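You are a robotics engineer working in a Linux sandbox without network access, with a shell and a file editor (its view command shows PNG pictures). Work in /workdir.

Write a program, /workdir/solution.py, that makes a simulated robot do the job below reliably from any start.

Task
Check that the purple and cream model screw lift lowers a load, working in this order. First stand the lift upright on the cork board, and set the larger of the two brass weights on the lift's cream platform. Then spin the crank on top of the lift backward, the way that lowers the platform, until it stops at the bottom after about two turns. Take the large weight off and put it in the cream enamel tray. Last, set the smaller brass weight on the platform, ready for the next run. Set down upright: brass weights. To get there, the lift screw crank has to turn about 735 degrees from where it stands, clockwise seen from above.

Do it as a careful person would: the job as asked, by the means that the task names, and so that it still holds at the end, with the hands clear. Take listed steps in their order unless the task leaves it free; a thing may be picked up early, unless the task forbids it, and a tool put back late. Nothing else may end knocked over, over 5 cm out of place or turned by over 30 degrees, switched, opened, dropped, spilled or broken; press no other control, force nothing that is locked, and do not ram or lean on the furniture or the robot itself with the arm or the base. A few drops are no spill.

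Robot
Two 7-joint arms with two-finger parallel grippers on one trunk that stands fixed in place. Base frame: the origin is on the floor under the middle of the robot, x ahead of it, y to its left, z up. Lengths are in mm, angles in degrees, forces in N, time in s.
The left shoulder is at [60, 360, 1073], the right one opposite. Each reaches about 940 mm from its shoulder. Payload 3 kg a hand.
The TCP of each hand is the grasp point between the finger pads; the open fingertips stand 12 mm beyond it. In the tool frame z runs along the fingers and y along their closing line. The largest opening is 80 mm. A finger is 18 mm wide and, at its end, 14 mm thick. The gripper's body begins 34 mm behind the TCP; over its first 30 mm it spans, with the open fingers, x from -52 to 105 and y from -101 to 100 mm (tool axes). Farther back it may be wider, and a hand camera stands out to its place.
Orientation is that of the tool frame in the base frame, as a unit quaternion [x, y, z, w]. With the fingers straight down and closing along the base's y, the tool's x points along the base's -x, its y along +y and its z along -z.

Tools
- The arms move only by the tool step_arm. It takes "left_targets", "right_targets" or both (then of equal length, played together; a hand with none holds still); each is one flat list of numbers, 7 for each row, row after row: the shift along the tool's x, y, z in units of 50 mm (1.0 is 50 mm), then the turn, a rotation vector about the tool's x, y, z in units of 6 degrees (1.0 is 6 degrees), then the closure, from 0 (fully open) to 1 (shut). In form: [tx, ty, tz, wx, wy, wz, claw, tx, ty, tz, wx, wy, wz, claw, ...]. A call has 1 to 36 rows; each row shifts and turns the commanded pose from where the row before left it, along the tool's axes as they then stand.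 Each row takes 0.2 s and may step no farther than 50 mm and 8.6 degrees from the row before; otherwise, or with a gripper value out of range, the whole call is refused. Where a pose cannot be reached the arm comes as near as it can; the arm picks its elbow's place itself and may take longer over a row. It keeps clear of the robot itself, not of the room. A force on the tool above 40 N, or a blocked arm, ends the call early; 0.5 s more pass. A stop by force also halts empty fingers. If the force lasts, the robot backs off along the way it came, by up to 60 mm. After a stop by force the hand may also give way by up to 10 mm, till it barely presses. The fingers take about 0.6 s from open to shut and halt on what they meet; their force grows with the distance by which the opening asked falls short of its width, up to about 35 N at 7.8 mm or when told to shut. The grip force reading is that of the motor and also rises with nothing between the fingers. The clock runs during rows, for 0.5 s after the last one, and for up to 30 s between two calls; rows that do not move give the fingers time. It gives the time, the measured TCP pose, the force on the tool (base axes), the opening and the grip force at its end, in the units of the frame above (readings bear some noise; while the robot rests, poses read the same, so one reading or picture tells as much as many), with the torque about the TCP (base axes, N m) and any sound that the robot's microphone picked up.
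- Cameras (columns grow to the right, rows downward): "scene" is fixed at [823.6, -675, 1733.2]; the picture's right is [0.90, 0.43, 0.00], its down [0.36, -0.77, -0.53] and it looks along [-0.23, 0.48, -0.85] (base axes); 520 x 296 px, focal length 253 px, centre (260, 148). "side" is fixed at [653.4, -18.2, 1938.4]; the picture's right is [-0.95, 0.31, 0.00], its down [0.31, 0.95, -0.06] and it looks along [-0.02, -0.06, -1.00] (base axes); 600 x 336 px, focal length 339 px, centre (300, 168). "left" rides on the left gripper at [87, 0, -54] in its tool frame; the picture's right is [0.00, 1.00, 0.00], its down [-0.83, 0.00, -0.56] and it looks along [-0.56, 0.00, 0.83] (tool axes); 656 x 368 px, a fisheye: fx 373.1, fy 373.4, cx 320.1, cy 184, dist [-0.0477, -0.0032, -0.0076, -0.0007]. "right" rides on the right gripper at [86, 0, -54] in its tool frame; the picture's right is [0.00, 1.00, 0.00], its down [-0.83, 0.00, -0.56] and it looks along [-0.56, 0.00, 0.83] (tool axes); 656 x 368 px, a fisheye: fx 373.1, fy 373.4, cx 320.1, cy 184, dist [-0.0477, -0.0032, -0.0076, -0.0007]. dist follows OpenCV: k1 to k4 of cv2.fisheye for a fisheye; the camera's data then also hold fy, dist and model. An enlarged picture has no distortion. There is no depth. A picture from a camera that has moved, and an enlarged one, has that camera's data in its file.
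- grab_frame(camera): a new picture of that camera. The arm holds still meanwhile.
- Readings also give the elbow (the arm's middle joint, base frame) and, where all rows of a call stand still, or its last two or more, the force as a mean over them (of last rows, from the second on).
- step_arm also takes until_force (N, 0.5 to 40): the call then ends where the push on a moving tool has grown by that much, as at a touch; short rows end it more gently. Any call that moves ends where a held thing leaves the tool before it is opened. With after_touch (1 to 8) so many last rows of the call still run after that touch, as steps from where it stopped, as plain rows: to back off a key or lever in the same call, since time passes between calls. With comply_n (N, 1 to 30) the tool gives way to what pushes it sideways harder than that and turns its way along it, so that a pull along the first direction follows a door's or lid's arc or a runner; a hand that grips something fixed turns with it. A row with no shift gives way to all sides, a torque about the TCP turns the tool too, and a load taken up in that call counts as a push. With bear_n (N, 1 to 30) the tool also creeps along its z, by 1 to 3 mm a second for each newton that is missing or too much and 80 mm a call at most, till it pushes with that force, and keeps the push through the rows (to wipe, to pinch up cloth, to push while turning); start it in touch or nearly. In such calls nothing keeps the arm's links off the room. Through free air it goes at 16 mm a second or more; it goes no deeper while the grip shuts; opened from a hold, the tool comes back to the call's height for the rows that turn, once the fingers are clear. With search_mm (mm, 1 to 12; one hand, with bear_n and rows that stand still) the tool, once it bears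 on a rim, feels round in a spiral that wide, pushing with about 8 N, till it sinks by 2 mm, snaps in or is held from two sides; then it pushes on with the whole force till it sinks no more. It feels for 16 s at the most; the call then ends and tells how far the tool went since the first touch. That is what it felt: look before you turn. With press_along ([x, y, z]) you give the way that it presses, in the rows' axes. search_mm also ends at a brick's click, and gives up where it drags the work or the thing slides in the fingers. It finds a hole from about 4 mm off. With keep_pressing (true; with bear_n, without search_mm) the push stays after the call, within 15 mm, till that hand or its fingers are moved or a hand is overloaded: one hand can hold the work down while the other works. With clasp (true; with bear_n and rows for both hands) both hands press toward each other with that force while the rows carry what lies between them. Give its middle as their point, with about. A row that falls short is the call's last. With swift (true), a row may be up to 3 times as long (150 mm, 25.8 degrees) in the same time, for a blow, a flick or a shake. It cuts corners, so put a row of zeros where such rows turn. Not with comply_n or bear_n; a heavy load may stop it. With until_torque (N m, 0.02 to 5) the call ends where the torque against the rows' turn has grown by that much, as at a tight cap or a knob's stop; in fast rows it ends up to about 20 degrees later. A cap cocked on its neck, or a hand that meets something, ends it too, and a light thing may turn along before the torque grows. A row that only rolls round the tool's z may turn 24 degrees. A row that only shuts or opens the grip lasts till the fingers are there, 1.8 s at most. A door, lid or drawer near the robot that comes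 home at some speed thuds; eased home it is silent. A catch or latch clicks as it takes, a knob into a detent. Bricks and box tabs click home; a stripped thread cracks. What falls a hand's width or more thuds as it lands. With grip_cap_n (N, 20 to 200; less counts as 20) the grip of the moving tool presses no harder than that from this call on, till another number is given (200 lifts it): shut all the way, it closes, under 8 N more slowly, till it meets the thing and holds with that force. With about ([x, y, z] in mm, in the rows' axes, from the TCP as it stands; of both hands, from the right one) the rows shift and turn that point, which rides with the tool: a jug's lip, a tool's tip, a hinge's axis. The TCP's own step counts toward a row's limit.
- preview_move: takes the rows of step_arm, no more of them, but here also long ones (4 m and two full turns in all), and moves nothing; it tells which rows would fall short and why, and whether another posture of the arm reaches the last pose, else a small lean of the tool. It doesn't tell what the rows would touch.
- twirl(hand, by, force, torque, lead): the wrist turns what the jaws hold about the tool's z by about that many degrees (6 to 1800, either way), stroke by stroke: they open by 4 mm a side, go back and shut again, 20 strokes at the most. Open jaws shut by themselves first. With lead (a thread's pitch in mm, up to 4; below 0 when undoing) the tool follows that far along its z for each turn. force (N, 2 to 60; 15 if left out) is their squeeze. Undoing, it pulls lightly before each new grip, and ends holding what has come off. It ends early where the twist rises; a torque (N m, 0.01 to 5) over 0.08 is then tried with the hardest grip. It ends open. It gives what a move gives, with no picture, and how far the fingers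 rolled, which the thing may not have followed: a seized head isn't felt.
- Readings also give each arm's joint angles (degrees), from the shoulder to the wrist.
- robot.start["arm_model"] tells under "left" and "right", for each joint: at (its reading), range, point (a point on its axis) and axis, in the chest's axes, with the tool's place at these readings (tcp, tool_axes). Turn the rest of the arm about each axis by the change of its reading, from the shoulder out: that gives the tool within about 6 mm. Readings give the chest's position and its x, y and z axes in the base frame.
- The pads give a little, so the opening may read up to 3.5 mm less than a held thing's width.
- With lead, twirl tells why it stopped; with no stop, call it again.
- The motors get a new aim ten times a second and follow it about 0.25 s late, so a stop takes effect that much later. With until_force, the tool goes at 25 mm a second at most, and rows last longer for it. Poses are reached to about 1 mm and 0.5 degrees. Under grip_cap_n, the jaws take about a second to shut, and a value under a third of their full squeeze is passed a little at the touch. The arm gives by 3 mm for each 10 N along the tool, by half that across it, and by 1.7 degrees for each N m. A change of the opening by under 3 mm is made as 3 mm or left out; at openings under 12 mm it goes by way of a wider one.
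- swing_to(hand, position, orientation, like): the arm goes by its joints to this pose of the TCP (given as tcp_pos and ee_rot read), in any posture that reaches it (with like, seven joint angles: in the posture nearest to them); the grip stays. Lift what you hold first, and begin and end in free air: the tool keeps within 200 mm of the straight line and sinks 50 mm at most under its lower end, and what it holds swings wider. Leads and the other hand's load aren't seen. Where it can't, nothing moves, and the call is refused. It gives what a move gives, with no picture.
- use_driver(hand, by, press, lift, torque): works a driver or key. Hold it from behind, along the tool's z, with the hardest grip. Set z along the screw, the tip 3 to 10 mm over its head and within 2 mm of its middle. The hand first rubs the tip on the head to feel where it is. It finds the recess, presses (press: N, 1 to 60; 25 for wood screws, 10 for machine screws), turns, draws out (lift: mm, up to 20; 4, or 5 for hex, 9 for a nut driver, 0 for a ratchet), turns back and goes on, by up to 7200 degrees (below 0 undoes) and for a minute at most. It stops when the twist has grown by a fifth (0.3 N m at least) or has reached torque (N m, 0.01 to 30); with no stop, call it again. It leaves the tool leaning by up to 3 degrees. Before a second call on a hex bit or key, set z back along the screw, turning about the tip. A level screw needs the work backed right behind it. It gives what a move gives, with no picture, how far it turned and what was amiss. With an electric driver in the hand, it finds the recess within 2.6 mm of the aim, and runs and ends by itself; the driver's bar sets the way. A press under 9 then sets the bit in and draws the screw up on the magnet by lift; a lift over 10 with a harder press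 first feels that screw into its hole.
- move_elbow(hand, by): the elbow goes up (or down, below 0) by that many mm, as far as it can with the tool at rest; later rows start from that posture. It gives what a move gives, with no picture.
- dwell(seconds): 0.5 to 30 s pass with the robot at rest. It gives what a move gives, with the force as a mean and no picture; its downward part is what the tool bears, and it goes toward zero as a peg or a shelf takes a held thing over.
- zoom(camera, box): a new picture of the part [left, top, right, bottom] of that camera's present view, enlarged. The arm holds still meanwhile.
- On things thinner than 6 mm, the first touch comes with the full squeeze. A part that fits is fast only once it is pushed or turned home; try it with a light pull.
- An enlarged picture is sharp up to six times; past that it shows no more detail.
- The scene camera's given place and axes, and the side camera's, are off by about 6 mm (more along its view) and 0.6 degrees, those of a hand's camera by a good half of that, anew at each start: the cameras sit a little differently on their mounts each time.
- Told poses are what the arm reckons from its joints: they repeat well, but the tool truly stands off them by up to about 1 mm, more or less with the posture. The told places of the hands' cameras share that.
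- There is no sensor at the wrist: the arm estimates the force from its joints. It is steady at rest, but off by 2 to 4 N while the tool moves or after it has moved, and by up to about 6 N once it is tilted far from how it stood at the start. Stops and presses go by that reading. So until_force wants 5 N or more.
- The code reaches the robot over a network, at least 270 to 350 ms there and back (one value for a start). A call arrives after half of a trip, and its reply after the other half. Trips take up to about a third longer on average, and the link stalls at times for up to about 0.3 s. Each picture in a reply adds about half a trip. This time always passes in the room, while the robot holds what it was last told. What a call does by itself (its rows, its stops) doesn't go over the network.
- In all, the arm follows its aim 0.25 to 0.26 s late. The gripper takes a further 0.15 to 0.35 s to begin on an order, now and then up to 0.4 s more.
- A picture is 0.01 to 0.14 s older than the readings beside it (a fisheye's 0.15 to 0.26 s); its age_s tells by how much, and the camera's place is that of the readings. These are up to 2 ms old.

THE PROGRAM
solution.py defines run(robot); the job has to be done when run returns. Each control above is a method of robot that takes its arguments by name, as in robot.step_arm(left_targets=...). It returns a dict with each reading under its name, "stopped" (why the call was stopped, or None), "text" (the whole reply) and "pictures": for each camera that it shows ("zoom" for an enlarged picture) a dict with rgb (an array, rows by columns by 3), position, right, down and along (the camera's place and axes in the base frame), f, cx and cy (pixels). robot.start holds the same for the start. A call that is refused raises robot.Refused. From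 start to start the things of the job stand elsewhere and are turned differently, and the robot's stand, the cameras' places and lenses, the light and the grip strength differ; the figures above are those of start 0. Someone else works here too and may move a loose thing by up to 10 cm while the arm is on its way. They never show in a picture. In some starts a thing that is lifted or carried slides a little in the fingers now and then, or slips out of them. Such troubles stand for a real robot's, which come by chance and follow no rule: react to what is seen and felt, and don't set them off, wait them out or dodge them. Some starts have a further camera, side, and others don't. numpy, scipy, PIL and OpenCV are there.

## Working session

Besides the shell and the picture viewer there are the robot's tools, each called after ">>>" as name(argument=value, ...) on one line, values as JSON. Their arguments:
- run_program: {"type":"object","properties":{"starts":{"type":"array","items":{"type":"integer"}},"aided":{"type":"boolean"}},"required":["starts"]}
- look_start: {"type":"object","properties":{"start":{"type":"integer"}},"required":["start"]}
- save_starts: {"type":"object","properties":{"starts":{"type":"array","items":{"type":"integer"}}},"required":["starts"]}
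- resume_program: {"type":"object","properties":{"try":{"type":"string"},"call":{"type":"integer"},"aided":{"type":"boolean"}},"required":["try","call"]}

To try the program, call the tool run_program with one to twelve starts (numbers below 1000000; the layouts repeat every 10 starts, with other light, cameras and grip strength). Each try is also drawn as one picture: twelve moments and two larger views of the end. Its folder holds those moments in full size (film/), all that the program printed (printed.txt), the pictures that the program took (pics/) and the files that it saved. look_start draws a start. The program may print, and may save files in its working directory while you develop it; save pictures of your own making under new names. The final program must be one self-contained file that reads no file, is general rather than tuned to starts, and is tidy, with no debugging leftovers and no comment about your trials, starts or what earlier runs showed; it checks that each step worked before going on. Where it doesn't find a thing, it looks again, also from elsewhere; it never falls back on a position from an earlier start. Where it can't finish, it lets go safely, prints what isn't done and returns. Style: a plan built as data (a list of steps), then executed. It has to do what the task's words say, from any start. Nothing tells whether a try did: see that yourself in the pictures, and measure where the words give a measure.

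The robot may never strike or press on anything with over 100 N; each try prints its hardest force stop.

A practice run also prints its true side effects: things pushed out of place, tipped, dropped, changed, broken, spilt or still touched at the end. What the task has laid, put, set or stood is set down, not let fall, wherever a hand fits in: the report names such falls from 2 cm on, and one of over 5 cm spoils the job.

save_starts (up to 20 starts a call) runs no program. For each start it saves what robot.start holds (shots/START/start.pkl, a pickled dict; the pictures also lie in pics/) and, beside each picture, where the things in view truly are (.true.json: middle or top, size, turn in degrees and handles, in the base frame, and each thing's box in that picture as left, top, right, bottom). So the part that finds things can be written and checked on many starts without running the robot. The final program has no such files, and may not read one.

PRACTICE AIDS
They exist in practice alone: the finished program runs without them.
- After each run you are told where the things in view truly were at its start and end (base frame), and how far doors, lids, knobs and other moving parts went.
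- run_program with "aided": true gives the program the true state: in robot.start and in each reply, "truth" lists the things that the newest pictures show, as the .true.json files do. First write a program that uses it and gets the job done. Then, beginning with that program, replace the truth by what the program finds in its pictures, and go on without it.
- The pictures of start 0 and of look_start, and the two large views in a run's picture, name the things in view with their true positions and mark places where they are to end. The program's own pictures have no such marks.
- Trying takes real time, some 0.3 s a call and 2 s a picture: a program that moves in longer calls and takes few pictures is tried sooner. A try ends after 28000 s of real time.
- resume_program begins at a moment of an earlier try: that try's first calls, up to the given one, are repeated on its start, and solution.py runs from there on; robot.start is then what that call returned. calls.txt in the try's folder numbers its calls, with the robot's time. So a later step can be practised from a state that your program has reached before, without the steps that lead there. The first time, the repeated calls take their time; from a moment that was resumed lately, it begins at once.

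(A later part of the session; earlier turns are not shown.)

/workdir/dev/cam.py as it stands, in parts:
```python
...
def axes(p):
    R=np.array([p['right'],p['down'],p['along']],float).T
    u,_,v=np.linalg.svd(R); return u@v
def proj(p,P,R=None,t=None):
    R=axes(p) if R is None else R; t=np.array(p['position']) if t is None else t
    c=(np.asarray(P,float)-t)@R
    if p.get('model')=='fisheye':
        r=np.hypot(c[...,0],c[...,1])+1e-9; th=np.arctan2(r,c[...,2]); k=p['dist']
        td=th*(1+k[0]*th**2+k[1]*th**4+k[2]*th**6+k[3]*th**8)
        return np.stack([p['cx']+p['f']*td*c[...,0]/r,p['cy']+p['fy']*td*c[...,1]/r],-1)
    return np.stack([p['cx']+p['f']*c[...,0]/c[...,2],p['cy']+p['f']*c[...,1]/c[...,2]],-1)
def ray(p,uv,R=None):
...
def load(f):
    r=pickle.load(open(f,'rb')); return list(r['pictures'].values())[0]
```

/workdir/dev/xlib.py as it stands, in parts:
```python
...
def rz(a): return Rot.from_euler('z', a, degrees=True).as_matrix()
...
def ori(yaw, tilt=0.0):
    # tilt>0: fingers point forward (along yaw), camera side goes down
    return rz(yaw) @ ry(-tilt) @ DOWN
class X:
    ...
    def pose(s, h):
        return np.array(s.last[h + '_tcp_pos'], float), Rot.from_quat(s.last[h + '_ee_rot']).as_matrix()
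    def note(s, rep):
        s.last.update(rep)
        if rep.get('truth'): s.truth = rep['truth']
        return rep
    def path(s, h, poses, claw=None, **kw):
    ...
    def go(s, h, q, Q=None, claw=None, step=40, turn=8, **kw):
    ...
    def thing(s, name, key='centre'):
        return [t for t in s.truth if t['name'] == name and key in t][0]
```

View /workdir/tmp/a.png

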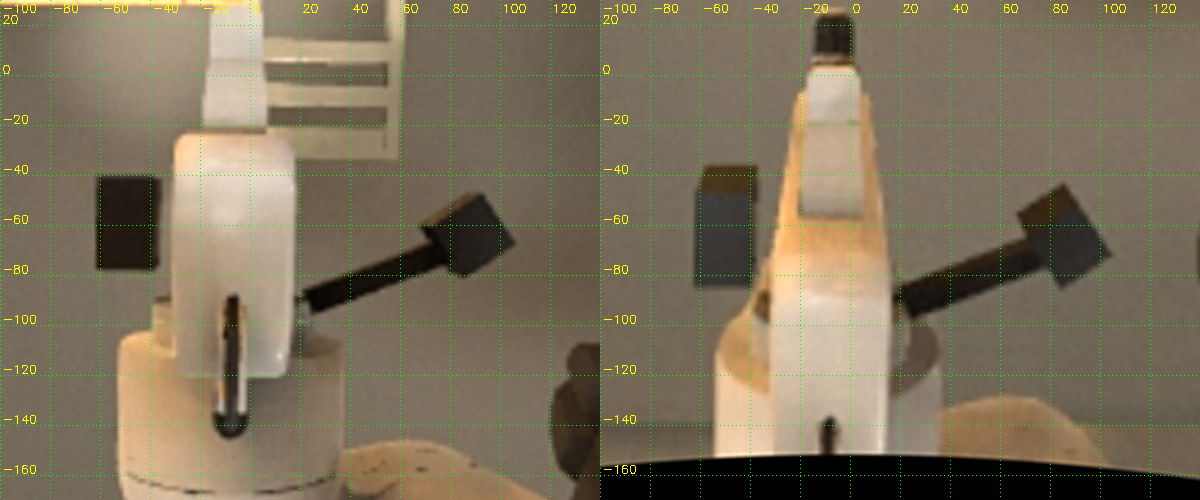

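```bash
cd /workdir; cat > dev/t2.py <<'EOF'
import sys; sys.path.insert(0,'dev')
from cam import *
from scipy.optimize import least_squares
from PIL import Image
pics=[load(f'runs/002_start0/z{k}.pkl') for k in range(6)]
Rl=Rot.from_euler('z',-75.7,degrees=True).as_matrix(); tl=np.array([710,232,760.])
ZB=13.
H=np.array([[i*12.7,j*12.7,ZB] for i in range(-5,6) for j in range(-4,5)])
def blobs(p):
    im=p['rgb'].astype(np.float32)
    g=np.log(cv2.GaussianBlur(im,(0,0),.8)[...,2]+6)
    d=cv2.GaussianBlur(g,(0,0),5)-cv2.GaussianBlur(g,(0,0),2.5)
    mx=(d==cv2.dilate(d,np.ones((9,9))))&(d>.12)
    r,c=np.nonzero(mx); out=[]
    for a,b in zip(r,c):
        if 1<a<d.shape[0]-2 and 1<b<d.shape[1]-2:
            out.append([b+.5*(d[a,b-1]-d[a,b+1])/(d[a,b-1]-2*d[a,b]+d[a,b+1]),a+.5*(d[a-1,b]-d[a+1,b])/(d[a-1,b]-2*d[a,b]+d[a+1,b])])
    return np.array(out)
cams=[];vis=[]
for p in pics:
    B=blobs(p)
    R0=Rl.T@axes(p); t0=Rl.T@(p['position']-tl)
    best=None
    for dx in np.arange(-5,5.1,1):
        for dy in np.arange(-5,5.1,1):
            uv=proj(p,H,R0,t0+[dx,dy,0]); d=np.linalg.norm(uv[:,None]-B[None],axis=2).min(1)
            s=np.exp(-d**2/8).sum()
            if best is None or s>best[0]: best=(s,dx,dy)
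    x=np.array([best[1],best[2],0,0,0,0.])
    f=lambda x,P:proj(p,P,Rot.from_rotvec(x[3:]).as_matrix()@R0,t0+x[:3])
    for th in (4,2.5,1.5,1):
        D=np.linalg.norm(f(x,H)[:,None]-B[None],axis=2); ok=D.min(1)<th; o=B[D.argmin(1)][ok]
        r=least_squares(lambda x:(f(x,H[ok])-o).ravel(),x,loss='soft_l1',f_scale=.3); x=r.x
    print(ok.sum(),np.std(r.fun).round(2),x[:3].round(1),np.degrees(x[3:]).round(2))
    cams.append((Rot.from_rotvec(x[3:]).as_matrix()@R0,t0+x[:3]))
pickle.dump(cams,open('tmp/cams.pkl','wb'))
def tri(obs):
    A=np.zeros((3,3));b=np.zeros(3)
    for k,u,v in obs:
        R,t=cams[k]; d=ray(pics[k],[u-656*(k%3),v-656*(k//3)],R); M=np.eye(3)-np.outer(d,d); A+=M;b+=M@t
    X=np.linalg.solve(A,b)
    return X.round(1),[np.linalg.norm(proj(pics[k],X,*cams[k])-[u-656*(k%3),v-656*(k//3)]).round(1) for k,u,v in obs]
print('bridge -x -y',tri([(0,429,473),(1,1073,388),(3,373,1057),(4,1049,934)]))
print('bridge -x +y',tri([(0,424,520),(1,1073,449),(3,464,1056),(4,1132,934),(5,1569,919)]))
print('bridge +x -y',tri([(0,205,476),(1,874,390),(3,372,1151),(4,1043,1139)]))
print('knob top',tri([(1,874,477),(3,433,1237),(4,1126,1198),(5,1812,1088),(0,215,606)]))
print('crank hole',tri([(0,282,526),(1,940,436),(4,1097,1090),(5,1723,1019),(3,422,1147)]))
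print('crank hole2',tri([(0,254,531),(1,914,442),(4,1103,1115),(5,1757,1024)]))
print('deck hole -x -y',tri([(0,378,190),(1,1022,234),(2,1689,184),(3,223,860),(4,896,884)]))
print('deck hole +x +y',tri([(0,264,294),(1,929,329),(4,1006,988)]))
EOF
python3 dev/t2.py
```

```text
53 0.3 [-5.8  4.5 -3.8] [-0.02  0.07 -0.14]
52 0.23 [-5.5  4.9 -4.3] [-0.48  0.08 -0.15]
61 0.29 [-4.9  6.  -0.6] [-0.24  0.27  0.12]
41 0.27 [ 5.1  2.4 -1.5] [0.57 0.07 0.3 ]
43 0.24 [ 1.7  2.6 -4. ] [ 0.54 -0.28 -0.03]
36 0.34 [ 0.3 -5.8 -1.7] [ 0.87 -1.    0.31]
bridge -x -y (array([-39. ,  23. , 141.8]), [np.float64(1.2), np.float64(6.6), np.float64(9.7), np.float64(1.5)])
bridge -x +y (array([-40.2,  47.9, 142.6]), [np.float64(4.6), np.float64(5.1), np.float64(2.1), np.float64(2.9), np.float64(12.3)])
bridge +x -y (array([ 37.8,  24.4, 141.9]), [np.float64(1.0), np.float64(2.5), np.float64(0.0), np.float64(2.0)])
knob top (array([ 31.5,  45.1, 177.6]), [np.float64(6.2), np.float64(1.9), np.float64(0.6), np.float64(3.9), np.float64(2.6)])
crank hole (array([ 11.2,  39.9, 151.1]), [np.float64(2.4), np.float64(3.8), np.float64(0.9), np.float64(5.2), np.float64(2.0)])
crank hole2 (array([ 21.2,  42.2, 151.2]), [np.float64(1.9), np.float64(3.2), np.float64(0.6), np.float64(3.3)])
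deck hole -x -y (array([-26. , -36.3,  38.5]), [np.float64(0.6), np.float64(0.4), np.float64(0.6), np.float64(0.1), np.float64(0.3)])
deck hole +x +y (array([25.5, 14. , 40.8]), [np.float64(1.7), np.float64(1.7), np.float64(2.3)])
```

```bash
cd /workdir; cat > dev/e2.py <<'EOF'
def show(x, cam='side'):
    x.note(x.r.grab_frame(camera=cam))
    L = x.thing('model screw lift'); C = x.thing('lift screw crank')
    print('   TRUTH', L['centre'], L['yaw'], L['tilt'], 'crank', C['now'], C['pivot'], C['handles'])
    return L, C
def brief(rep, h):
    print('   ', rep['stopped'], rep[h + '_tcp_pos'], 'F', rep[h + '_contact_force'], 'T', rep[h + '_wrist_torque'], 'open', rep[h + '_opening'], rep[h + '_gripper_force'])
def run(robot):
    x = X(robot); h = 'left'
    L, C = show(x)
    piv = np.array(C['pivot']); k = np.array(C['handles'][0]); a0 = np.arctan2(*(k - piv)[1::-1]); r = 34.
    at = lambda a: np.array([piv[0] + r * np.cos(a0 + np.radians(a)), piv[1] + r * np.sin(a0 + np.radians(a)), 928.])
    R = ori(-20)
    x.go(h, at(0) + [0, 0, 60], R, claw=0.5)
    x.go(h, at(0), R, step=15)
    brief(x.note(robot.dwell(seconds=1)), h)
    rep = x.path(h, [(at(0), R)] * 6, claw=1.0, grip_cap_n=20); brief(rep, h)
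    show(x)
    for a in range(0, 360, 45):
        rep = x.path(h, [(at(-a - b), R) for b in np.arange(7.5, 46, 7.5)] + [(at(-a - 45), R)] * 3); brief(rep, h)
        show(x)
    x.note(robot.grab_frame(camera='left'))
    p = x.pose(h)[0]
    x.path(h, [(p, R)] * 5, claw=0.3, grip_cap_n=200)
    x.go(h, p + [0, 0, 60])
    L, C = show(x)
    R = ori(L['yaw']); c = np.array(L['centre']); c[2] = 760
    g = c + rz(L['yaw']) @ [-33, 37, 131]
    x.go(h, g + [0, 0, 90], R, claw=0.2)
    x.go(h, g, R, step=15)
    brief(x.note(robot.dwell(seconds=1)), h)
    rep = x.path(h, [(g, R)] * 6, claw=1.0); brief(rep, h)
    show(x)
    x.go(h, g + [0, 0, 25], R, step=8)
    brief(x.note(robot.dwell(seconds=2)), h)
    show(x)
    x.note(robot.grab_frame(camera='left'))
    rep = robot.preview_move(left_targets=[0, 0, -1, 0, 0, 0, 1, 0, 4, 0, 0, 0, 0, 1, 0, 3, 0, 0, 0, 10, 1])
    print({k: v for k, v in rep.items() if k != 'truth'})
    rep = robot.preview_move(left_targets=[0, 0, -1, 0, 0, 0, 1, 0, -2, 0, 0, 0, 0, 1])
    print({k: v for k, v in rep.items() if k != 'truth'})
    rep = x.go(h, g + [0, 0, -5], R, step=4, until_force=5)
    print(rep['text'])
    show(x)
    p = x.pose(h)[0]
    x.path(h, [(p, R)] * 5, claw=0.2)
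    x.go(h, p + [0, 0, 90])
    show(x)
EOF
cat dev/xlib.py dev/e2.py > solution.py
```

```text
(no output)
```

>>> run_program(starts=[2], aided=true)

```text
start 2: the program ran to its end; ended at 63 s after 42 calls; force stops 0; side effects: none; picture: runs/003_start2/film.png
truly, at the start (base frame, mm): model screw lift middle [660.0, 90.0, 831.0], turned -87.0 degrees; cork work board top [850.0, -100.0, 768.0], turned -91.0 degrees; large brass weight middle [791.0, -277.0, 780.0], turned -164.0 degrees; lift deck top [649.0, 89.0, 798.0], turned -87.0 degrees; lift screw crank middle [701.0, 79.0, 878.0], turned to 734.8 degrees (shut 0.0, open 2160.0); enamel parts tray top [717.0, -442.0, 763.0], turned -3.0 degrees; small brass weight middle [720.0, -83.0, 778.0], turned -60.0 degrees; lift platform middle [673.0, 91.0, 797.0], slid to 16.3 (shut 0.0, open 49.0); enamel parts tray middle [717.0, -442.0, 772.0], turned -1.0 degrees
truly, at the end (base frame, mm): model screw lift middle [656.0, 96.0, 831.0], turned -98.0 degrees; cork work board top [850.0, -100.0, 768.0], turned -91.0 degrees; large brass weight middle [791.0, -277.0, 780.0], turned -164.0 degrees; lift deck top [645.0, 98.0, 798.0], turned -98.0 degrees; lift screw crank middle [698.0, 78.0, 878.0], turned to 752.1 degrees (shut 0.0, open 2160.0); enamel parts tray top [717.0, -442.0, 763.0], turned -3.0 degrees; small brass weight middle [720.0, -83.0, 778.0], turned -60.0 degrees; lift platform middle [669.0, 94.0, 798.0], slid to 16.7 (shut 0.0, open 49.0); electric motor reversing lever middle [942.0, 171.0, 799.0], turned to 0.0 degrees (shut 0.0, open 28.0); outer terminal nut middle [937.0, 168.0, 774.0], turned to -0.0 degrees (shut 0.0, open 360.0); outer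 terminal nut neck middle [937.0, 172.0, 774.0], slid to 0.0 (shut 0.0, open 1.0); electric motor shaft middle [934.0, 243.0, 792.0], turned to 0.0 degrees (shut 0.0, open 360.0); electric motor middle [946.0, 215.0, 792.0], turned -90.0 degrees; cork work board middle [850.0, -100.0, 764.0], turned -90.0 degrees; nickel motor reversing lever middle [1049.0, 220.0, 856.0], turned to -0.0 degrees (shut 0.0, open 24.0); nickel motor brake lever middle [1026.0, 229.0, 808.0], turned to -0.0 degrees (shut 0.0, open 20.0)
truly, parts that move: lift screw crank turns from 0 (shut) to 2160 (open) degrees: 734.8 at the start, 732.2 to 752.2 on the way, 752.1 at the end; lift platform slides from 0 (shut) to 49 (open) mm: 16.3 at the start, 16.3 to 16.7 on the way, 16.7 at the end; electric motor reversing lever turns from 0 (shut) to 28 (open) degrees: 0 at the start, 0 to 0 on the way, 0 at the end; electric motor shaft turns from 0 (shut) to 360 (open) degrees: 0 at the start, 0 to 0 on the way, 0 at the end; smooth black clockwork motor drive shaft turns from 0 (shut) to 360 (open) degrees: 0 at the start, 0 to 0 on the way, 0 at the end; crackle black clockwork motor drive shaft turns from 0 (shut) to 360 (open) degrees: 0 at the start, 0 to 0 on the way, 0 at the end; nickel motor brake lever turns from 0 (shut) to 20 (open) degrees: -0 at the start, -0 to -0 on the way, -0 at the end; nickel motor reversing lever turns from 0 (shut) to 24 (open) degrees: -0 at the start, -0 to -0 on the way, -0 at the end
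831.0] -97.0 0 crank 752.2 [692.0, 92.0, 909.0] [[706.0, 61.0, 925.0]]
go left [696.7 124.2 916. ] err [ 0.3 -0.2  0.1] 0.26 stop None F [0.3, 1.0, -3.8] T [-0.09, -0.22, 0.0] open 25.5 J [3.5, 33.9, 19.8, 95.8, -14.0, 52.7, -68.5] t 52.0 []
    None [697.1, 124.1, 916.2] F [0.4, 1.0, -3.7] T [-0.09, -0.22, -0.01] open 25.5 26.3
   TRUTH [656.0, 97.0, 855.0] -98.0 0 crank 752.1 [692.0, 91.0, 934.0] [[706.0, 60.0, 950.0]]
{'stopped': None, 'text': 'left hand would fall short: row 2, 3 (row 2: the arm is stretched; short by 76.0 mm and 0.0 degrees; no clear posture reaches the last pose from here)', 'left hand would fall short': 'row 2, 3 (row 2: the arm is stretched; short by 76.0 mm and 0.0 degrees; no clear posture reaches the last pose from here)', 'pictures': {}}
{'stopped': None, 'text': 'every row is in reach', 'every row is in reach': '', 'pictures': {}}
go left [696.7 124.2 886. ] err [ 0.1 -0.4  5.1] 0.21 stop stopped in row 8 (left hand): the force on the tool changed by as much as was asked; the commanded pose now lies on the row's line, as far along as the tool got F [-0.1, -0.2, -1.8] T [0.07, -0.05, 0.25] open 25.5 J [3.6, 36.2, 19.4, 96.1, -14.5, 50.2, -68.3] t 59.0 []
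clock: 59.0
left_tcp_pos: [696.8, 123.8, 891.1]
left_ee_rot: [0.75, 0.662, -0.001, 0.001]
left_contact_force: [-0.1, -0.2, -1.8]
left_wrist_torque: [0.07, -0.05, 0.25]
left_opening: 25.5
left_gripper_force: 25.8
left_joint angles: [3.6, 36.2, 19.4, 96.1, -14.5, 50.2, -68.3]
left_elbow: [307.1, 317.0, 1282.0]
right_tcp_pos: [615.0, -314.5, 1128.0]
right_ee_rot: [0.001, 1.0, -0.001, -0.002]
right_contact_force: [0.6, -0.7, 0.5]
right_wrist_torque: [0.0, 0.05, 0.13]
right_opening: 80.0
right_gripper_force: 0.1
right_joint angles: [4.3, -0.4, 0.4, 110.4, 0.0, 70.1, 4.8]
right_elbow: [140.1, -353.1, 1390.2]
left joints allow a turn about the tool's z of: [160.0, -220.0]
chest position: [0.0, 0.1, 1073.0]
chest axes: [[1.0, 0.0, -0.0001], [0.0, 1.0, 0.0], [0.0001, 0.0, 1.0]]
stopped in row 8 (left hand): the force on the tool changed by as much as was asked; the commanded pose now lies on the row's line, as far along as the tool got
   TRUTH [656.0, 96.0, 831.0] -98.0 0 crank 752.1 [692.0, 91.0, 909.0] [[706.0, 60.0, 925.0]]
go left [696.8 123.8 981.1] err [-0.9  0.4 -0.2] 0.0 stop None F [0.7, -0.6, 1.1] T [0.2, -0.1, -0.05] open 64.5 J [2.7, 29.1, 21.1, 93.4, -11.9, 59.8, -69.7] t 62.7 []
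   TRUTH [656.0, 96.0, 831.0] -98.0 0 crank 752.1 [692.0, 91.0, 909.0] [[706.0, 60.0, 925.0]]
```

```bash
cd /workdir; head -38 runs/003_start2/printed.txt | cut -c1-220; ls runs/003_start2/film
```

```text
   TRUTH [660.0, 90.0, 831.0] -87.0 0 crank 734.8 [697.0, 92.0, 909.0] [[707.0, 59.0, 925.0]]
go left [706.9  59.5 988. ] err [ 0.  -0.3  0.2] 0.37 stop None F [-1.3, -0.3, 1.1] T [-0.04, -0.18, 0.02] open 40.0 J [17.4, 34.3, 9.9, 82.1, -6.5, 64.3, 8.2] t 2.4 []
go left [706.9  59.5 928. ] err [ 0.1  0.  -0.5] 0.37 stop None F [0.8, 0.3, 0.2] T [0.02, 0.1, 0.18] open 40.0 J [17.3, 37.9, 9.6, 85.3, -6.7, 57.3, 8.4] t 4.2 []
    None [706.9, 59.5, 927.7] F [0.8, 0.5, 0.1] T [0.02, 0.07, 0.19] open 40.0 0.1
    None [706.9, 59.1, 927.8] F [0.7, -0.5, 1.5] T [-0.02, 0.24, 0.12] open 11.8 20.3
   TRUTH [660.0, 90.0, 831.0] -87.0 0 crank 734.5 [697.0, 92.0, 909.0] [[707.0, 59.0, 925.0]]
    None [681.2, 62.2, 927.6] F [1.2, 0.5, 1.7] T [0.13, -0.06, 0.03] open 11.8 19.7
   TRUTH [635.0, 93.0, 831.0] -86.0 0 crank 732.2 [672.0, 95.0, 909.0] [[682.0, 63.0, 925.0]]
    None [664.2, 81.9, 928.6] F [0.5, -0.9, 0.9] T [0.2, -0.27, 0.05] open 11.8 20.1
   TRUTH [621.0, 112.0, 830.0] -88.0 2 crank 735.3 [655.0, 114.0, 909.0] [[665.0, 82.0, 926.0]]
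    None [666.8, 107.4, 928.7] F [-2.1, -2.9, 1.3] T [0.23, -0.44, 0.0] open 11.8 20.0
   TRUTH [624.0, 139.0, 829.0] -90.0 3 crank 738.3 [658.0, 140.0, 909.0] [[668.0, 108.0, 926.0]]
    None [686.7, 125.0, 928.5] F [-3.1, -1.2, 2.1] T [-0.06, -0.38, 0.2] open 11.5 19.9
   TRUTH [635.0, 154.0, 830.0] -90.0 1 crank 749.3 [670.0, 155.0, 909.0] [[686.0, 125.0, 926.0]]
    None [713.3, 122.4, 927.5] F [-1.3, 2.2, 1.9] T [-0.33, 0.01, 0.01] open 11.8 20.1
   TRUTH [658.0, 151.0, 831.0] -88.0 0 crank 748.2 [695.0, 152.0, 909.0] [[713.0, 123.0, 925.0]]
    None [730.3, 100.9, 927.7] F [1.5, 1.1, 0.8] T [-0.16, 0.16, 0.08] open 11.5 20.0
   TRUTH [677.0, 130.0, 831.0] -88.0 0 crank 745.8 [714.0, 132.0, 909.0] [[730.0, 102.0, 925.0]]
    None [726.6, 76.4, 927.3] F [1.1, 0.8, 1.7] T [0.06, 0.21, -0.02] open 11.5 20.0
   TRUTH [675.0, 109.0, 831.0] -91.0 0 crank 744.3 [712.0, 108.0, 909.0] [[726.0, 77.0, 925.0]]
    None [707.1, 59.8, 927.7] F [0.9, 0.4, 0.8] T [0.2, -0.04, 0.14] open 11.5 19.6
   TRUTH [656.0, 96.0, 831.0] -97.0 0 crank 751.6 [692.0, 91.0, 910.0] [[706.0, 60.0, 926.0]]
go left [707.1  59.8 987.7] err [-0.6  0.4 -1.2] 0.11 stop None F [0.8, 0.0, -0.4] T [0.04, 0.1, -0.01] open 56.5 J [17.6, 34.1, 9.5, 82.6, -5.9, 63.9, 8.1] t 39.4 []
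   TRUTH [656.0, 96.0, 831.0] -97.0 0 crank 752.2 [693.0, 91.0, 909.0] [[707.0, 60.0, 925.0]]
go left [696.7 124.2 981. ] err [-0.  -0.6  0.6] 0.28 stop None F [0.8, -1.8, 1.1] T [-0.03, -0.08, -0.12] open 64.5 J [2.8, 29.3, 21.1, 92.9, -11.9, 60.2, -69.5] t 42.9 []
go left [696.7 124.2 891. ] err [ 0.5  0.1 -0.3] 0.25 stop None F [1.0, -0.4, 1.5] T [0.18, 0.14, 0.07] open 64.5 J [3.7, 36.2, 19.3, 96.1, -14.6, 50.1, -68.2] t 45.2 []
    None [697.2, 124.3, 891.1] F [1.0, -0.5, 1.5] T [0.19, 0.13, 0.06] open 64.5 0.2
    None [696.5, 124.5, 890.9] F [0.8, -0.5, 1.4] T [0.13, -0.01, 0.08] open 25.5 25.6
   TRUTH [655.0, 96.0, 831.0] -97.0 0 crank 752.2 [692.0, 92.0, 909.0] [[706.0, 61.0, 925.0]]
go left [696.7 124.2 916. ] err [ 0.3 -0.2  0.1] 0.26 stop None F [0.3, 1.0, -3.8] T [-0.09, -0.22, 0.0] open 25.5 J [3.5, 33.9, 19.8, 95.8, -14.0, 52.7, -68.5] t 52.0 []
    None [697.1, 124.1, 916.2] F [0.4, 1.0, -3.7] T [-0.09, -0.22, -0.01] open 25.5 26.3
   TRUTH [656.0, 97.0, 855.0] -98.0 0 crank 752.1 [692.0, 91.0, 934.0] [[706.0, 60.0, 950.0]]
{'stopped': None, 'text': 'left hand would fall short: row 2, 3 (row 2: the arm is stretched; short by 76.0 mm and 0.0 degrees; no clear posture reaches the last pose from here)', 'left hand would fall short': 'row 2, 3 
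{'stopped': None, 'text': 'every row is in reach', 'every row is in reach': '', 'pictures': {}}
go left [696.7 124.2 886. ] err [ 0.1 -0.4  5.1] 0.21 stop stopped in row 8 (left hand): the force on the tool changed by as much as was asked; the commanded pose now lies on the row's line, as far along as the tool got 
clock: 59.0
left_tcp_pos: [696.8, 123.8, 891.1]
left_ee_rot: [0.75, 0.662, -0.001, 0.001]
00_0s.png
01_6s.png
02_12s.png
03_18s.png
04_25s.png
05_31s.png
06_31s.png
07_38s.png
08_45s.png
09_52s.png
10_59s.png
11_63s.png
```

View /workdir/runs/003_start2/film.png

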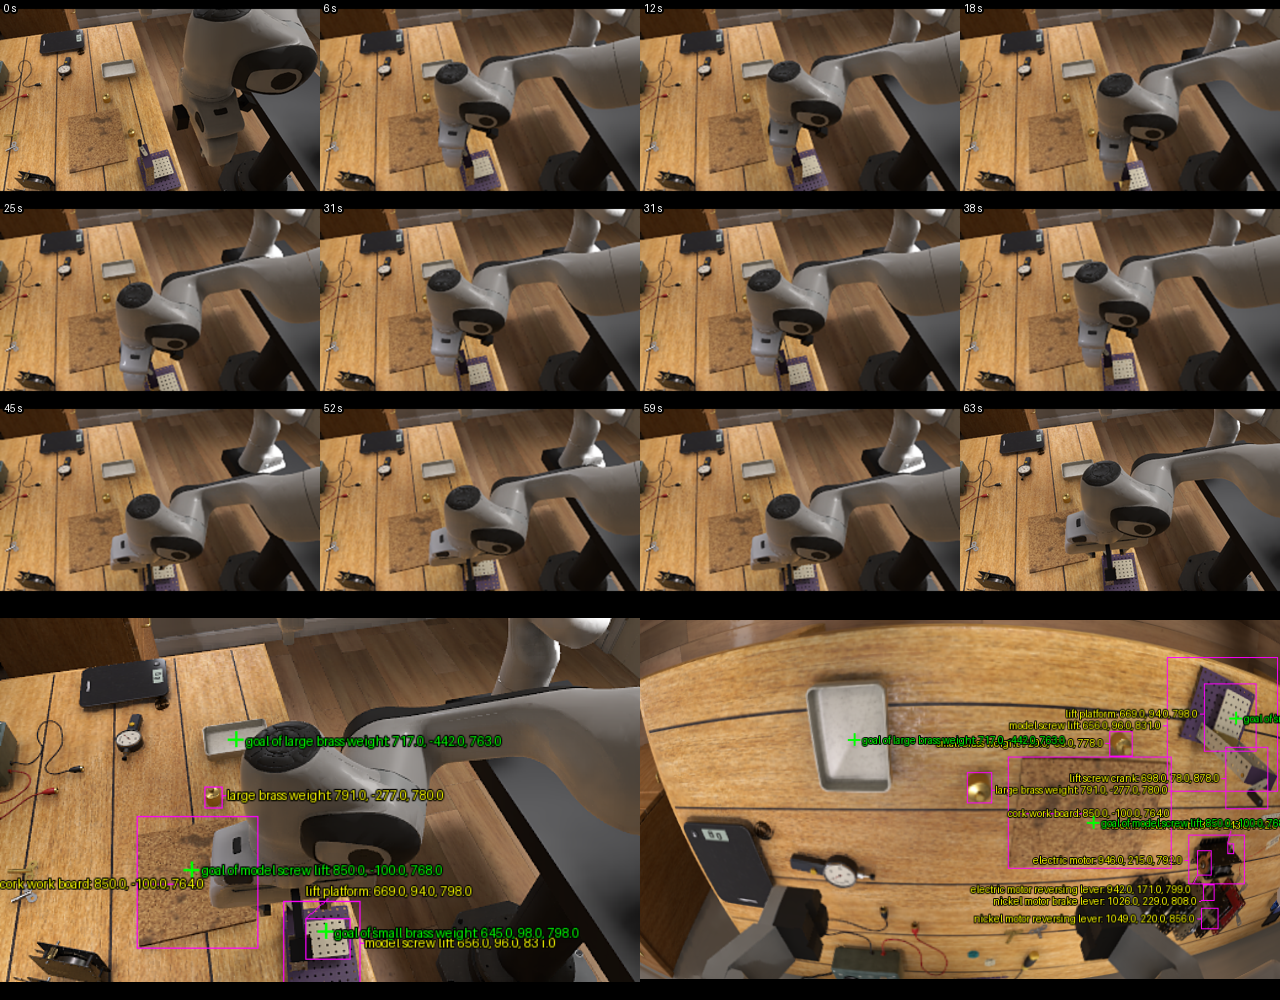

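```bash
cd /workdir; cat > dev/p1_base.py <<'EOF'
"""Test run of the model screw lift.

The left hand stands the lift on the cork board. The right hand loads it, cranks it down in short
strokes, and changes the weights. Lengths are in mm, angles in degrees, forces in N.
"""
import itertools
from typing import NamedTuple

import cv2
import numpy as np
from scipy.optimize import least_squares, minimize
from scipy.spatial.transform import Rotation

UP = np.array([0.0, 0.0, 1.0])


class Setback(Exception):
    """An action did not come out as planned; its step may be tried again."""


# ---------------------------------------------------------------- geometry

def vec(*values):
    return np.array(values, float)


def turn_z(angle):
    c, s = np.cos(np.radians(angle)), np.sin(np.radians(angle))
    return np.array([[c, -s, 0], [s, c, 0], [0, 0, 1]])


def heading(angle):
    return turn_z(angle)[:, 0]


def bearing(vector):
    return float(np.degrees(np.arctan2(vector[1], vector[0])))


def wrap(angle, around=0.0):
    return (angle - around + 180) % 360 - 180 + around


def gap(a, b):
    """Horizontal distance of two points."""
    return float(np.hypot(a[0] - b[0], a[1] - b[1]))


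def grid(*axes):
    return np.array(list(itertools.product(*axes)), float)


def rectangle(length, width, z=0.0, y=0.0):
    return np.array([[i * length / 2, y + j * width / 2, z] for i, j in ((-1, -1), (1, -1), (1, 1), (-1, 1))])


class Place(NamedTuple):
    """Where a thing stands: the middle of its foot, and its turn about the vertical."""
    at: np.ndarray
    yaw: float = 0.0

    def world(self, points):
        return np.asarray(points, float) @ turn_z(self.yaw).T + self.at

    def local(self, points):
        return (np.asarray(points, float) - self.at) @ turn_z(self.yaw)


class Box(NamedTuple):
    """An upright block in a thing's own frame, from its lowest to its highest corner."""
    low: tuple
    high: tuple

    def distance(self, points):
        outside = np.maximum(np.subtract(self.low, points), np.subtract(points, self.high))
        return np.linalg.norm(np.maximum(outside, 0), axis=-1) + np.minimum(outside.max(axis=-1), 0)

    def points(self, spacing):
        return grid(*(np.linspace(a, b, int((b - a) / spacing) + 2) for a, b in zip(self.low, self.high)))


class Pose(NamedTuple):
    """A hand's pose with a level closing line: the fingers lean by tilt from straight down toward yaw."""
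    at: np.ndarray
    yaw: float
    tilt: float

    @property
    def axes(self):
        c, s = np.cos(np.radians(self.tilt)), np.sin(np.radians(self.tilt))
        return turn_z(self.yaw) @ np.array([[-c, 0, s], [0, 1, 0], [-s, 0, -c]])

    def moved(self, shift):
        return self._replace(at=self.at + shift)

    def backed(self, distance):
        return self.moved(-distance * self.axes[:, 2])

    def at_height(self, z):
        return self._replace(at=vec(self.at[0], self.at[1], z))

    def turned(self, angle, centre):
        return Pose(centre + turn_z(angle) @ (self.at - centre), self.yaw + angle, self.tilt)

    def toward(self, other, part):
        return Pose(*(a + (b - a) * part for a, b in zip(self, other)))
EOF
cat > dev/p3_arm.py <<'EOF'


# ---------------------------------------------------------------- arms

FULL_OPENING = 80.0
FULL_STRETCH = 719.0                    # shoulder to wrist
WRIST_BACK, WRIST_ASIDE = 207.0, 88.0   # the wrist's place behind the TCP and beside the tool's axis
HAND_CAMERA_AT = vec(87, 0, -54)
HAND_CAMERA_ALONG = vec(-0.56, 0, 0.83)


class Arm:
    """One arm: its latest readings, its reach, and moves along lists of poses."""

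    def __init__(self, robot, side):
        self.robot, self.side = robot, side
        model = robot.start["arm_model"][side]
        self.shoulder = np.add(robot.start["chest position"], model["point"][0])
        roll = np.sign(model["axis"][6][2]) * np.array(model["range"][6])
        self.roll_range = roll.min(), roll.max()
        self.reading = robot.start
        self.asked_opening = FULL_OPENING
        self.yaw = 0.0

    def read(self, name):
        return self.reading[f"{self.side}_{name}"]

    @property
    def axes(self):
        return Rotation.from_quat(self.read("ee_rot")).as_matrix()

    @property
    def pose(self):
        axes = self.axes
        yaw = wrap(bearing(axes[:, 1]) - 90, self.yaw)
        tilt = np.degrees(np.arctan2(axes[:, 2] @ heading(yaw), -axes[2, 2]))
        return Pose(vec(*self.read("tcp_pos")), yaw, float(tilt))

    def azimuth(self, point):
        return bearing(point - self.shoulder)

    def stretch(self, pose):
        """The least distance from shoulder to wrist that the pose needs."""
        along = pose.axes[:, 2]
        offset = pose.at - WRIST_BACK * along - self.shoulder
        ahead = offset @ along
        return float(np.hypot(ahead, np.linalg.norm(offset - ahead * along) - WRIST_ASIDE))

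    def roll_room(self, pose):
        """About how far the last joint stays from its limits."""
        roll = pose.yaw - self.azimuth(pose.backed(WRIST_BACK).at)
        return min(roll - self.roll_range[0], self.roll_range[1] - roll)

    def rows(self, poses):
        at, axes, rows = vec(*self.read("tcp_pos")), self.axes, []
        for pose in poses:
            shift = (pose.at - at) @ axes / 50
            turn = Rotation.from_matrix(axes.T @ pose.axes).as_rotvec(degrees=True) / 6
            rows += [*shift, *turn, 1 - self.asked_opening / FULL_OPENING]
            at, axes = pose.at, pose.axes
        return {f"{self.side}_targets": [float(value) for value in rows]}

    def path(self, waypoints, step, turn):
        """Poses from here through the waypoints, no more than step and turn apart."""
        poses = [self.pose]
        for goal in waypoints:
            start = poses[-1]
            count = max(np.linalg.norm(goal.at - start.at) / step,
                        np.hypot(goal.yaw - start.yaw, goal.tilt - start.tilt) / turn)
            count = max(1, int(np.ceil(count - 1e-6)))
            poses += [start.toward(goal, k / count) for k in range(1, count + 1)]
        return poses[1:]

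    def reaches(self, waypoints):
        poses = self.path(waypoints, 1000, 120)
        return "fall short" not in self.robot.preview_move(**self.rows(poses))["text"]

    def move(self, *waypoints, step=40, turn=7.5, **options):
        """Goes through the waypoints, and tells why it was stopped, if it was."""
        poses = self.path(waypoints, step, turn)
        while poses:
            part, poses = poses[:36], poses[36:]
            yaw = self.pose.yaw
            self.reading = self.robot.step_arm(**self.rows(part), **options)
            if self.reading["stopped"]:
                at = self.pose.at
                self.yaw = min([p for p in part], key=lambda p: np.linalg.norm(p.at - at) + abs(wrap(p.yaw - self.pose.yaw))).yaw
                return self.reading["stopped"]
            self.yaw = part[-1].yaw
            if poses and not self.is_at(part[-1]):
                return "the arm fell short"
        return None

    def is_at(self, pose, tolerance=4):
        turn = Rotation.from_matrix(self.axes.T @ pose.axes).magnitude()
        return np.linalg.norm(self.pose.at - pose.at) < tolerance and np.degrees(turn) < 3

    def go(self, *waypoints, **options):
        stopped = self.move(*waypoints, **options)
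        if stopped or not self.is_at(waypoints[-1]):
            raise Setback(f"the {self.side} hand did not arrive: {stopped or 'out of reach'}")

    def set_opening(self, opening):
        """Opens or shuts the fingers in place, and gives the opening that they came to."""
        self.asked_opening = opening
        rows = [0, 0, 0, 0, 0, 0, 1 - opening / FULL_OPENING] * 3
        self.reading = self.robot.step_arm(**{f"{self.side}_targets": rows})
        return self.read("opening")
EOF
cat > dev/e3.py <<'EOF'
import pickle
def run(robot):
    L, R = Arm(robot, 'left'), Arm(robot, 'right')
    T = {}; cnt = [0]
    def upd(rep):
        for t in rep.get('truth') or []:
            k = t['name'] + ('.top' if 'top' in t else ''); new = t.get('centre', t.get('top'))
            if k in T and any(w in k for w in ('lift', 'cork', 'weight', 'tray')) and 'crank' not in k and 'platform' not in k and 'deck' not in k:
                old = T[k].get('centre', T[k].get('top'))
                if np.linalg.norm(np.subtract(old, new)) > 2.5 or T[k].get('tilt') != t.get('tilt'): print('   MOVED', k, old, '->', new, t['yaw'], t.get('tilt'), 'at', cnt[0])
            T[k] = t
    def snap(arm, tag, around=None, size=0):
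        if around is None: rep = robot.grab_frame(camera=arm.side)
        else:
            ax = arm.axes; c = (around - arm.pose.at) @ ax - HAND_CAMERA_AT
            x, y, z = c[1], c @ [-.83, 0, -.56], c @ HAND_CAMERA_ALONG; r = np.hypot(x, y); th = np.arctan2(r, z)
            u, v = 320 + 373 * th * x / r, 184 + 373 * th * y / r; s = 373 * size / np.linalg.norm(c)
            rep = robot.zoom(camera=arm.side, box=[int(max(0, u - s)), int(max(0, v - s)), int(min(655, u + s)), int(min(367, v + s))])
        upd(rep); cnt[0] += 1
        p = list(rep['pictures'].values())[0]
        pickle.dump(dict(pic=p, axes=arm.axes, pose=tuple(arm.pose), side=arm.side, truth=dict(T), tag=tag, opening=arm.read('opening')), open(f's{cnt[0]:03d}_{tag}.pkl', 'wb'))
    def foot(name):
        t = T[name]; return Place(vec(*t['centre'][:2], t['foot_top_z'][0]), t['yaw'])
    def lift():
        p = foot('model screw lift'); return p
    def top(name): t = T[name + '.top']; return Place(vec(*t['top']), t['yaw'])
    def view(arm, target, off, tilt, dist):
        for t in np.arange(tilt, 50, 5):
            p = Pose(vec(0, 0, 0), arm.azimuth(target) + off, t)
            p = p._replace(at=target - p.axes @ (HAND_CAMERA_AT + dist * HAND_CAMERA_ALONG))
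            if arm.stretch(p) < 695: break
        return p
    def travel(arm, p, z=1010):
        cur = arm.pose; h = max(z, min(cur.at[2], p.at[2]))
        arm.go(cur.at_height(max(h, cur.at[2])), p.at_height(max(h, p.at[2])), p)
    def log(arm, what, st=None):
        print(what, '|', st, np.round(arm.pose.at, 1), 'F', arm.read('contact_force'), 'T', arm.read('wrist_torque'), 'o', arm.read('opening'), arm.read('gripper_force'), 'J', np.round(arm.read('joint angles')).astype(int), 't', arm.reading['clock'])
    upd(robot.start)
    RS = Pose(vec(560, -210, 1150), 0, -12); LS = Pose(vec(560, 210, 1150), 0, -12)
    R.go(RS); snap(R, 'survey'); L.go(LS); snap(L, 'survey')
    for off, tilt in ((55, 10), (0, -15), (-55, 10)):
        travel(L, view(L, lift().at + 50 * UP, off, tilt, 310)); snap(L, 'lift'); snap(L, 'liftz', lift().at + 40 * UP, 125)
    board = top('cork work board')
    travel(L, view(L, board.at, 0, 0, 420)); snap(L, 'board')
    lf = lift(); best = None
    for tilt in (0, 15, 25, 35):
        for yaw in range(-90, -9, 10):
            for flip in (0, -180, 180, -360):
                for w in (0, 360, -360):
                    at = board.at + [-15, 0, 0]; goal = Place(at, yaw); s = -1 if flip % 360 else 1
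                    a = Pose(lf.world([-33, 37, 131]), lf.yaw + w + flip, s * tilt); b = Pose(goal.world([-33, 37, 131]), yaw + flip, s * tilt)
                    cost = max(0, L.stretch(a) - 680) + max(0, L.stretch(b) - 680) + max(0, 25 - L.roll_room(a)) * 3 + max(0, 25 - L.roll_room(b)) * 3 + .1 * tilt + .1 * abs(yaw + 55) + (s < 0) * 3 + .01 * abs(a.yaw - b.yaw)
                    if best is None or cost < best[0]: best = (cost, a, b)
    cost, a, b = best; print('plan', round(cost), a, b, L.stretch(a), L.stretch(b))
    L.asked_opening = 64
    travel(L, a.moved(100 * UP)); snap(L, 'lifthover'); snap(R, 'watch')
    L.go(a.moved(30 * UP), a, step=15); L.set_opening(0); log(L, 'grip lift')
    z = a.at[2] + 52
    log(L, 'carry', L.move(a.at_height(z), b.at_height(z), step=14, turn=5)); snap(L, 'liftheld'); snap(R, 'watch')
    log(L, 'down', L.move(b.moved(14 * UP), step=10)); log(L, 'touch', L.move(b.moved(-5 * UP), step=3, until_force=6))
    L.set_opening(64); L.go(L.pose.moved(60 * UP), step=20); travel(L, Pose(vec(480, 380, 1100), 0, 0)); snap(R, 'watch')
    for off, tilt in ((50, 10), (0, -15), (-50, 10)):
        travel(R, view(R, lift().at + 50 * UP, off, tilt, 310)); snap(R, 'lift'); snap(R, 'liftz', lift().at + 40 * UP, 125)
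    def deck_pose():
        d = top('lift deck'); return Pose(d.at + 20 * UP - 2 * heading(d.yaw + 90), wrap(d.yaw + 90), 22)
    def pick(name, yaw=None):
        w = foot(name); yaw = R.azimuth(w.at) if yaw is None else yaw
        R.asked_opening = 70
        travel(R, view(R, w.at + 15 * UP, yaw - R.azimuth(w.at), 0, 300)); snap(R, 'weightfar'); snap(R, 'weightfarz', w.at + 18 * UP, 60)
        g = Pose(foot(name).at + 20 * UP, yaw, 22)
        R.go(g.backed(110)); snap(R, 'weightnear')
        g = Pose(foot(name).at + 20 * UP, yaw, 22)
        R.go(g.backed(40), g, step=15); R.set_opening(0); log(R, 'grip ' + name)
        log(R, 'up', R.move(g.moved(20 * UP), step=10)); snap(R, 'held')
    def put(p, z):
        front = p.moved(-90 * heading(p.yaw))
        log(R, 'carry', R.move(R.pose.at_height(z), front.at_height(z), p.at_height(z), step=16, turn=6)); snap(R, 'held')
        if R.read('opening') < 5: raise Setback('lost')
        log(R, 'down', R.move(p.moved(12 * UP), step=10)); log(R, 'touch', R.move(p.moved(-4 * UP), step=2.5, until_force=6))
        R.set_opening(70); R.go(R.pose.backed(110), step=20); snap(R, 'placed')
    def see_lift(tag):
        travel(R, view(R, lift().at + 60 * UP, wrap(lift().yaw + 90) - R.azimuth(lift().at), 0, 310)); snap(R, tag); snap(R, tag + 'z', lift().at + 70 * UP, 140)
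        print('   crank', T['lift screw crank']['now'], T['model screw lift']['centre'], T['model screw lift']['yaw'])
    try:
        pick('large brass weight'); put(deck_pose(), 840); see_lift('loaded')
        for part in (300, 300, 400):
            c = T['lift screw crank']; lf = lift(); piv = vec(*c['pivot'][:2], lf.at[2] + 172)
            ang = lf.yaw + c['now']; todo = min(part, c['now'] + 5); n = int(np.ceil(todo / 62)); s = todo / n
            az = R.azimuth(piv); tilt = 35 if gap(piv, R.shoulder) < 830 else 45
            R.asked_opening = 40
            for k in range(n):
                g = Pose(piv + 34 * heading(ang), az + s / 2, tilt)
                if k == 0: travel(R, g.moved(45 * UP), 960); R.go(g, step=12)
                else: R.go(g)
                R.set_opening(0); o = R.read('opening')
                st = R.move(*[g.turned(-s * j / 10, piv) for j in range(1, 11)]); 
                if k in (0, n - 1) or st or abs(o - 12) > 1.5: log(R, 'stroke', st)
                R.set_opening(36); ang -= s
            R.go(R.pose.moved(45 * UP), step=20); print('   expected', c['now'] - todo); see_lift('cranked')
        pick('large brass weight', wrap(lift().yaw + 90)); R.go(R.pose.moved(-90 * heading(R.pose.yaw)), step=16)
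        tr = top('enamel parts tray'); put(Pose(tr.at + 20 * UP, R.azimuth(tr.at), 22), 835)
        travel(R, view(R, tr.at, 0, 0, 300)); snap(R, 'tray')
        pick('small brass weight'); put(deck_pose(), 835); see_lift('done')
    except Setback as e:
        print('SETBACK', e); R.move(R.pose.moved(100 * UP))
    travel(R, RS); snap(R, 'survey')
EOF
cat dev/p1_base.py dev/p3_arm.py dev/e3.py > solution.py; python3 -c "import solution"
```

```text
(no output)
```

>>> run_program(starts=[2], aided=true)

```text
start 2: the program ran to its end; ended at 273 s after 152 calls; force stops 1, the hardest at 55 N; side effects: weight tipped; tray tipped; tray was pushed out of place; tray is still touched; picture: runs/004_start2/film.png
truly, at the start (base frame, mm): model screw lift middle [660.0, 90.0, 831.0], turned -87.0 degrees; cork work board top [850.0, -100.0, 768.0], turned -91.0 degrees; large brass weight middle [791.0, -277.0, 780.0], turned -164.0 degrees; lift deck top [649.0, 89.0, 798.0], turned -87.0 degrees; lift screw crank middle [701.0, 79.0, 878.0], turned to 734.8 degrees (shut 0.0, open 2160.0); enamel parts tray top [717.0, -442.0, 763.0], turned -3.0 degrees; small brass weight middle [720.0, -83.0, 778.0], turned -60.0 degrees; lift platform middle [673.0, 91.0, 797.0], slid to 16.3 (shut 0.0, open 49.0); enamel parts tray middle [717.0, -442.0, 772.0], turned -1.0 degrees
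truly, at the end (base frame, mm): model screw lift middle [832.0, -90.0, 839.0], turned -45.0 degrees; cork work board top [850.0, -100.0, 768.0], turned -91.0 degrees; large brass weight middle [605.0, -209.0, 1112.0], turned -157.0 degrees; lift deck top [824.0, -98.0, 789.0], turned -45.0 degrees; lift screw crank middle [867.0, -73.0, 886.0], turned to 0.1 degrees (shut 0.0, open 2160.0); enamel parts tray top [548.0, -211.0, 1132.0], turned 6.0 degrees; small brass weight middle [721.0, -83.0, 778.0], turned -60.0 degrees; enamel parts tray middle [555.0, -211.0, 1140.0], turned 8.0 degrees
truly, parts that move: lift screw crank turns from 0 (shut) to 2160 (open) degrees: 734.8 at the start, -0 to 735 on the way, 0.1 at the end; lift platform slides from 0 (shut) to 49 (open) mm: 16.3 at the start, -0 to 16.3 on the way, 0 at the end; electric motor reversing lever turns from 0 (shut) to 28 (open) degrees: 0 at the start, 0 to 0 on the way, 0 at the end; electric motor shaft turns from 0 (shut) to 360 (open) degrees: 0 at the start, 0 to 0 on the way, 0 at the end; inner terminal nut turns from 0 (shut) to 360 (open) degrees: 0 at the start, 0 to 0 on the way, 0 at the end; brown motor brake lever turns from 0 (shut) to 20 (open) degrees: -0 at the start, -0 to -0 on the way, -0 at the end; nickel motor brake lever turns from 0 (shut) to 20 (open) degrees: -0 at the start, -0 to -0 on the way, -0 at the end; nickel motor reversing lever turns from 0 (shut) to 24 (open) degrees: -0 at the start, -0 to -0 on the way, -0 at the end
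.04] o 31.5 25.8 J [ 35  62 -24  70  49  38 -55] t 237.6
up | None [822.7 -99.6 828.3] F [-0.5, -0.7, -1.8] T [0.08, -0.12, 0.07] o 31.5 25.5 J [ 35  60 -25  71  48  39 -55] t 238.8
   MOVED large brass weight [823.0, -99.0, 810.0] -> [823.0, -100.0, 829.0] -125.0 0 at 37
carry | None [ 716.7 -441.8  834. ] F [-0.8, -1.5, -1.7] T [0.05, -0.26, 0.14] o 31.5 25.9 J [ 31  43 -36 111  64  20 -45] t 247.4
   MOVED large brass weight [823.0, -100.0, 829.0] -> [717.0, -443.0, 835.0] -177.0 0 at 38
down | None [ 717.3 -442.2  795. ] F [-1.9, -0.8, -0.6] T [0.03, -0.15, 0.08] o 31.5 26.0 J [ 28  47 -32 108  70  19 -49] t 249.6
touch | stopped in row 7 (right hand): the force on the tool changed by as much as was asked; the commanded pose now lies on the row's line, as far along as the tool got [ 717.4 -441.5  783.8] F [0.1, -1.5, 1.3] T [0.07, -0.04, 0.33] o 31.5 25.3 J [ 27  48 -31 108  71  18 -50] t 251.9
   MOVED large brass weight [717.0, -443.0, 835.0] -> [676.0, -438.0, 885.0] -177.0 0 at 39
   MOVED enamel parts tray.top [717.0, -442.0, 763.0] -> [676.0, -437.0, 863.0] -3.0 None at 39
   MOVED enamel parts tray [717.0, -442.0, 772.0] -> [676.0, -437.0, 873.0] -1.0 0 at 39
   MOVED large brass weight [676.0, -438.0, 885.0] -> [689.0, -443.0, 937.0] -163.0 23 at 40
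   MOVED enamel parts tray.top [676.0, -437.0, 863.0] -> [630.0, -431.0, 940.0] -3.0 None at 40
   MOVED enamel parts tray [676.0, -437.0, 873.0] -> [633.0, -432.0, 948.0] -1.0 23 at 40
   MOVED large brass weight [689.0, -443.0, 937.0] -> [696.0, -97.0, 948.0] -133.0 23 at 41
   MOVED enamel parts tray.top [630.0, -431.0, 940.0] -> [639.0, -116.0, 950.0] 27.0 None at 41
   MOVED enamel parts tray [633.0, -432.0, 948.0] -> [642.0, -115.0, 959.0] 29.0 23 at 41
   MOVED large brass weight [696.0, -97.0, 948.0] -> [738.0, -83.0, 880.0] -134.0 1 at 43
   MOVED enamel parts tray.top [639.0, -117.0, 950.0] -> [684.0, -101.0, 860.0] 27.0 None at 43
   MOVED enamel parts tray [642.0, -115.0, 959.0] -> [684.0, -101.0, 870.0] 29.0 1 at 43
SETBACK the right hand did not arrive: stopped in row 8 (right hand): the force on the tool passed its limit at 55 N (the readings are from after the stop); the commanded pose is now the measured one
   MOVED large brass weight [738.0, -83.0, 880.0] -> [605.0, -209.0, 1112.0] -157.0 41 at 44
   MOVED enamel parts tray.top [684.0, -101.0, 860.0] -> [548.0, -211.0, 1132.0] 6.0 None at 44
   MOVED enamel parts tray [684.0, -101.0, 870.0] -> [555.0, -211.0, 1140.0] 8.0 41 at 44
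```

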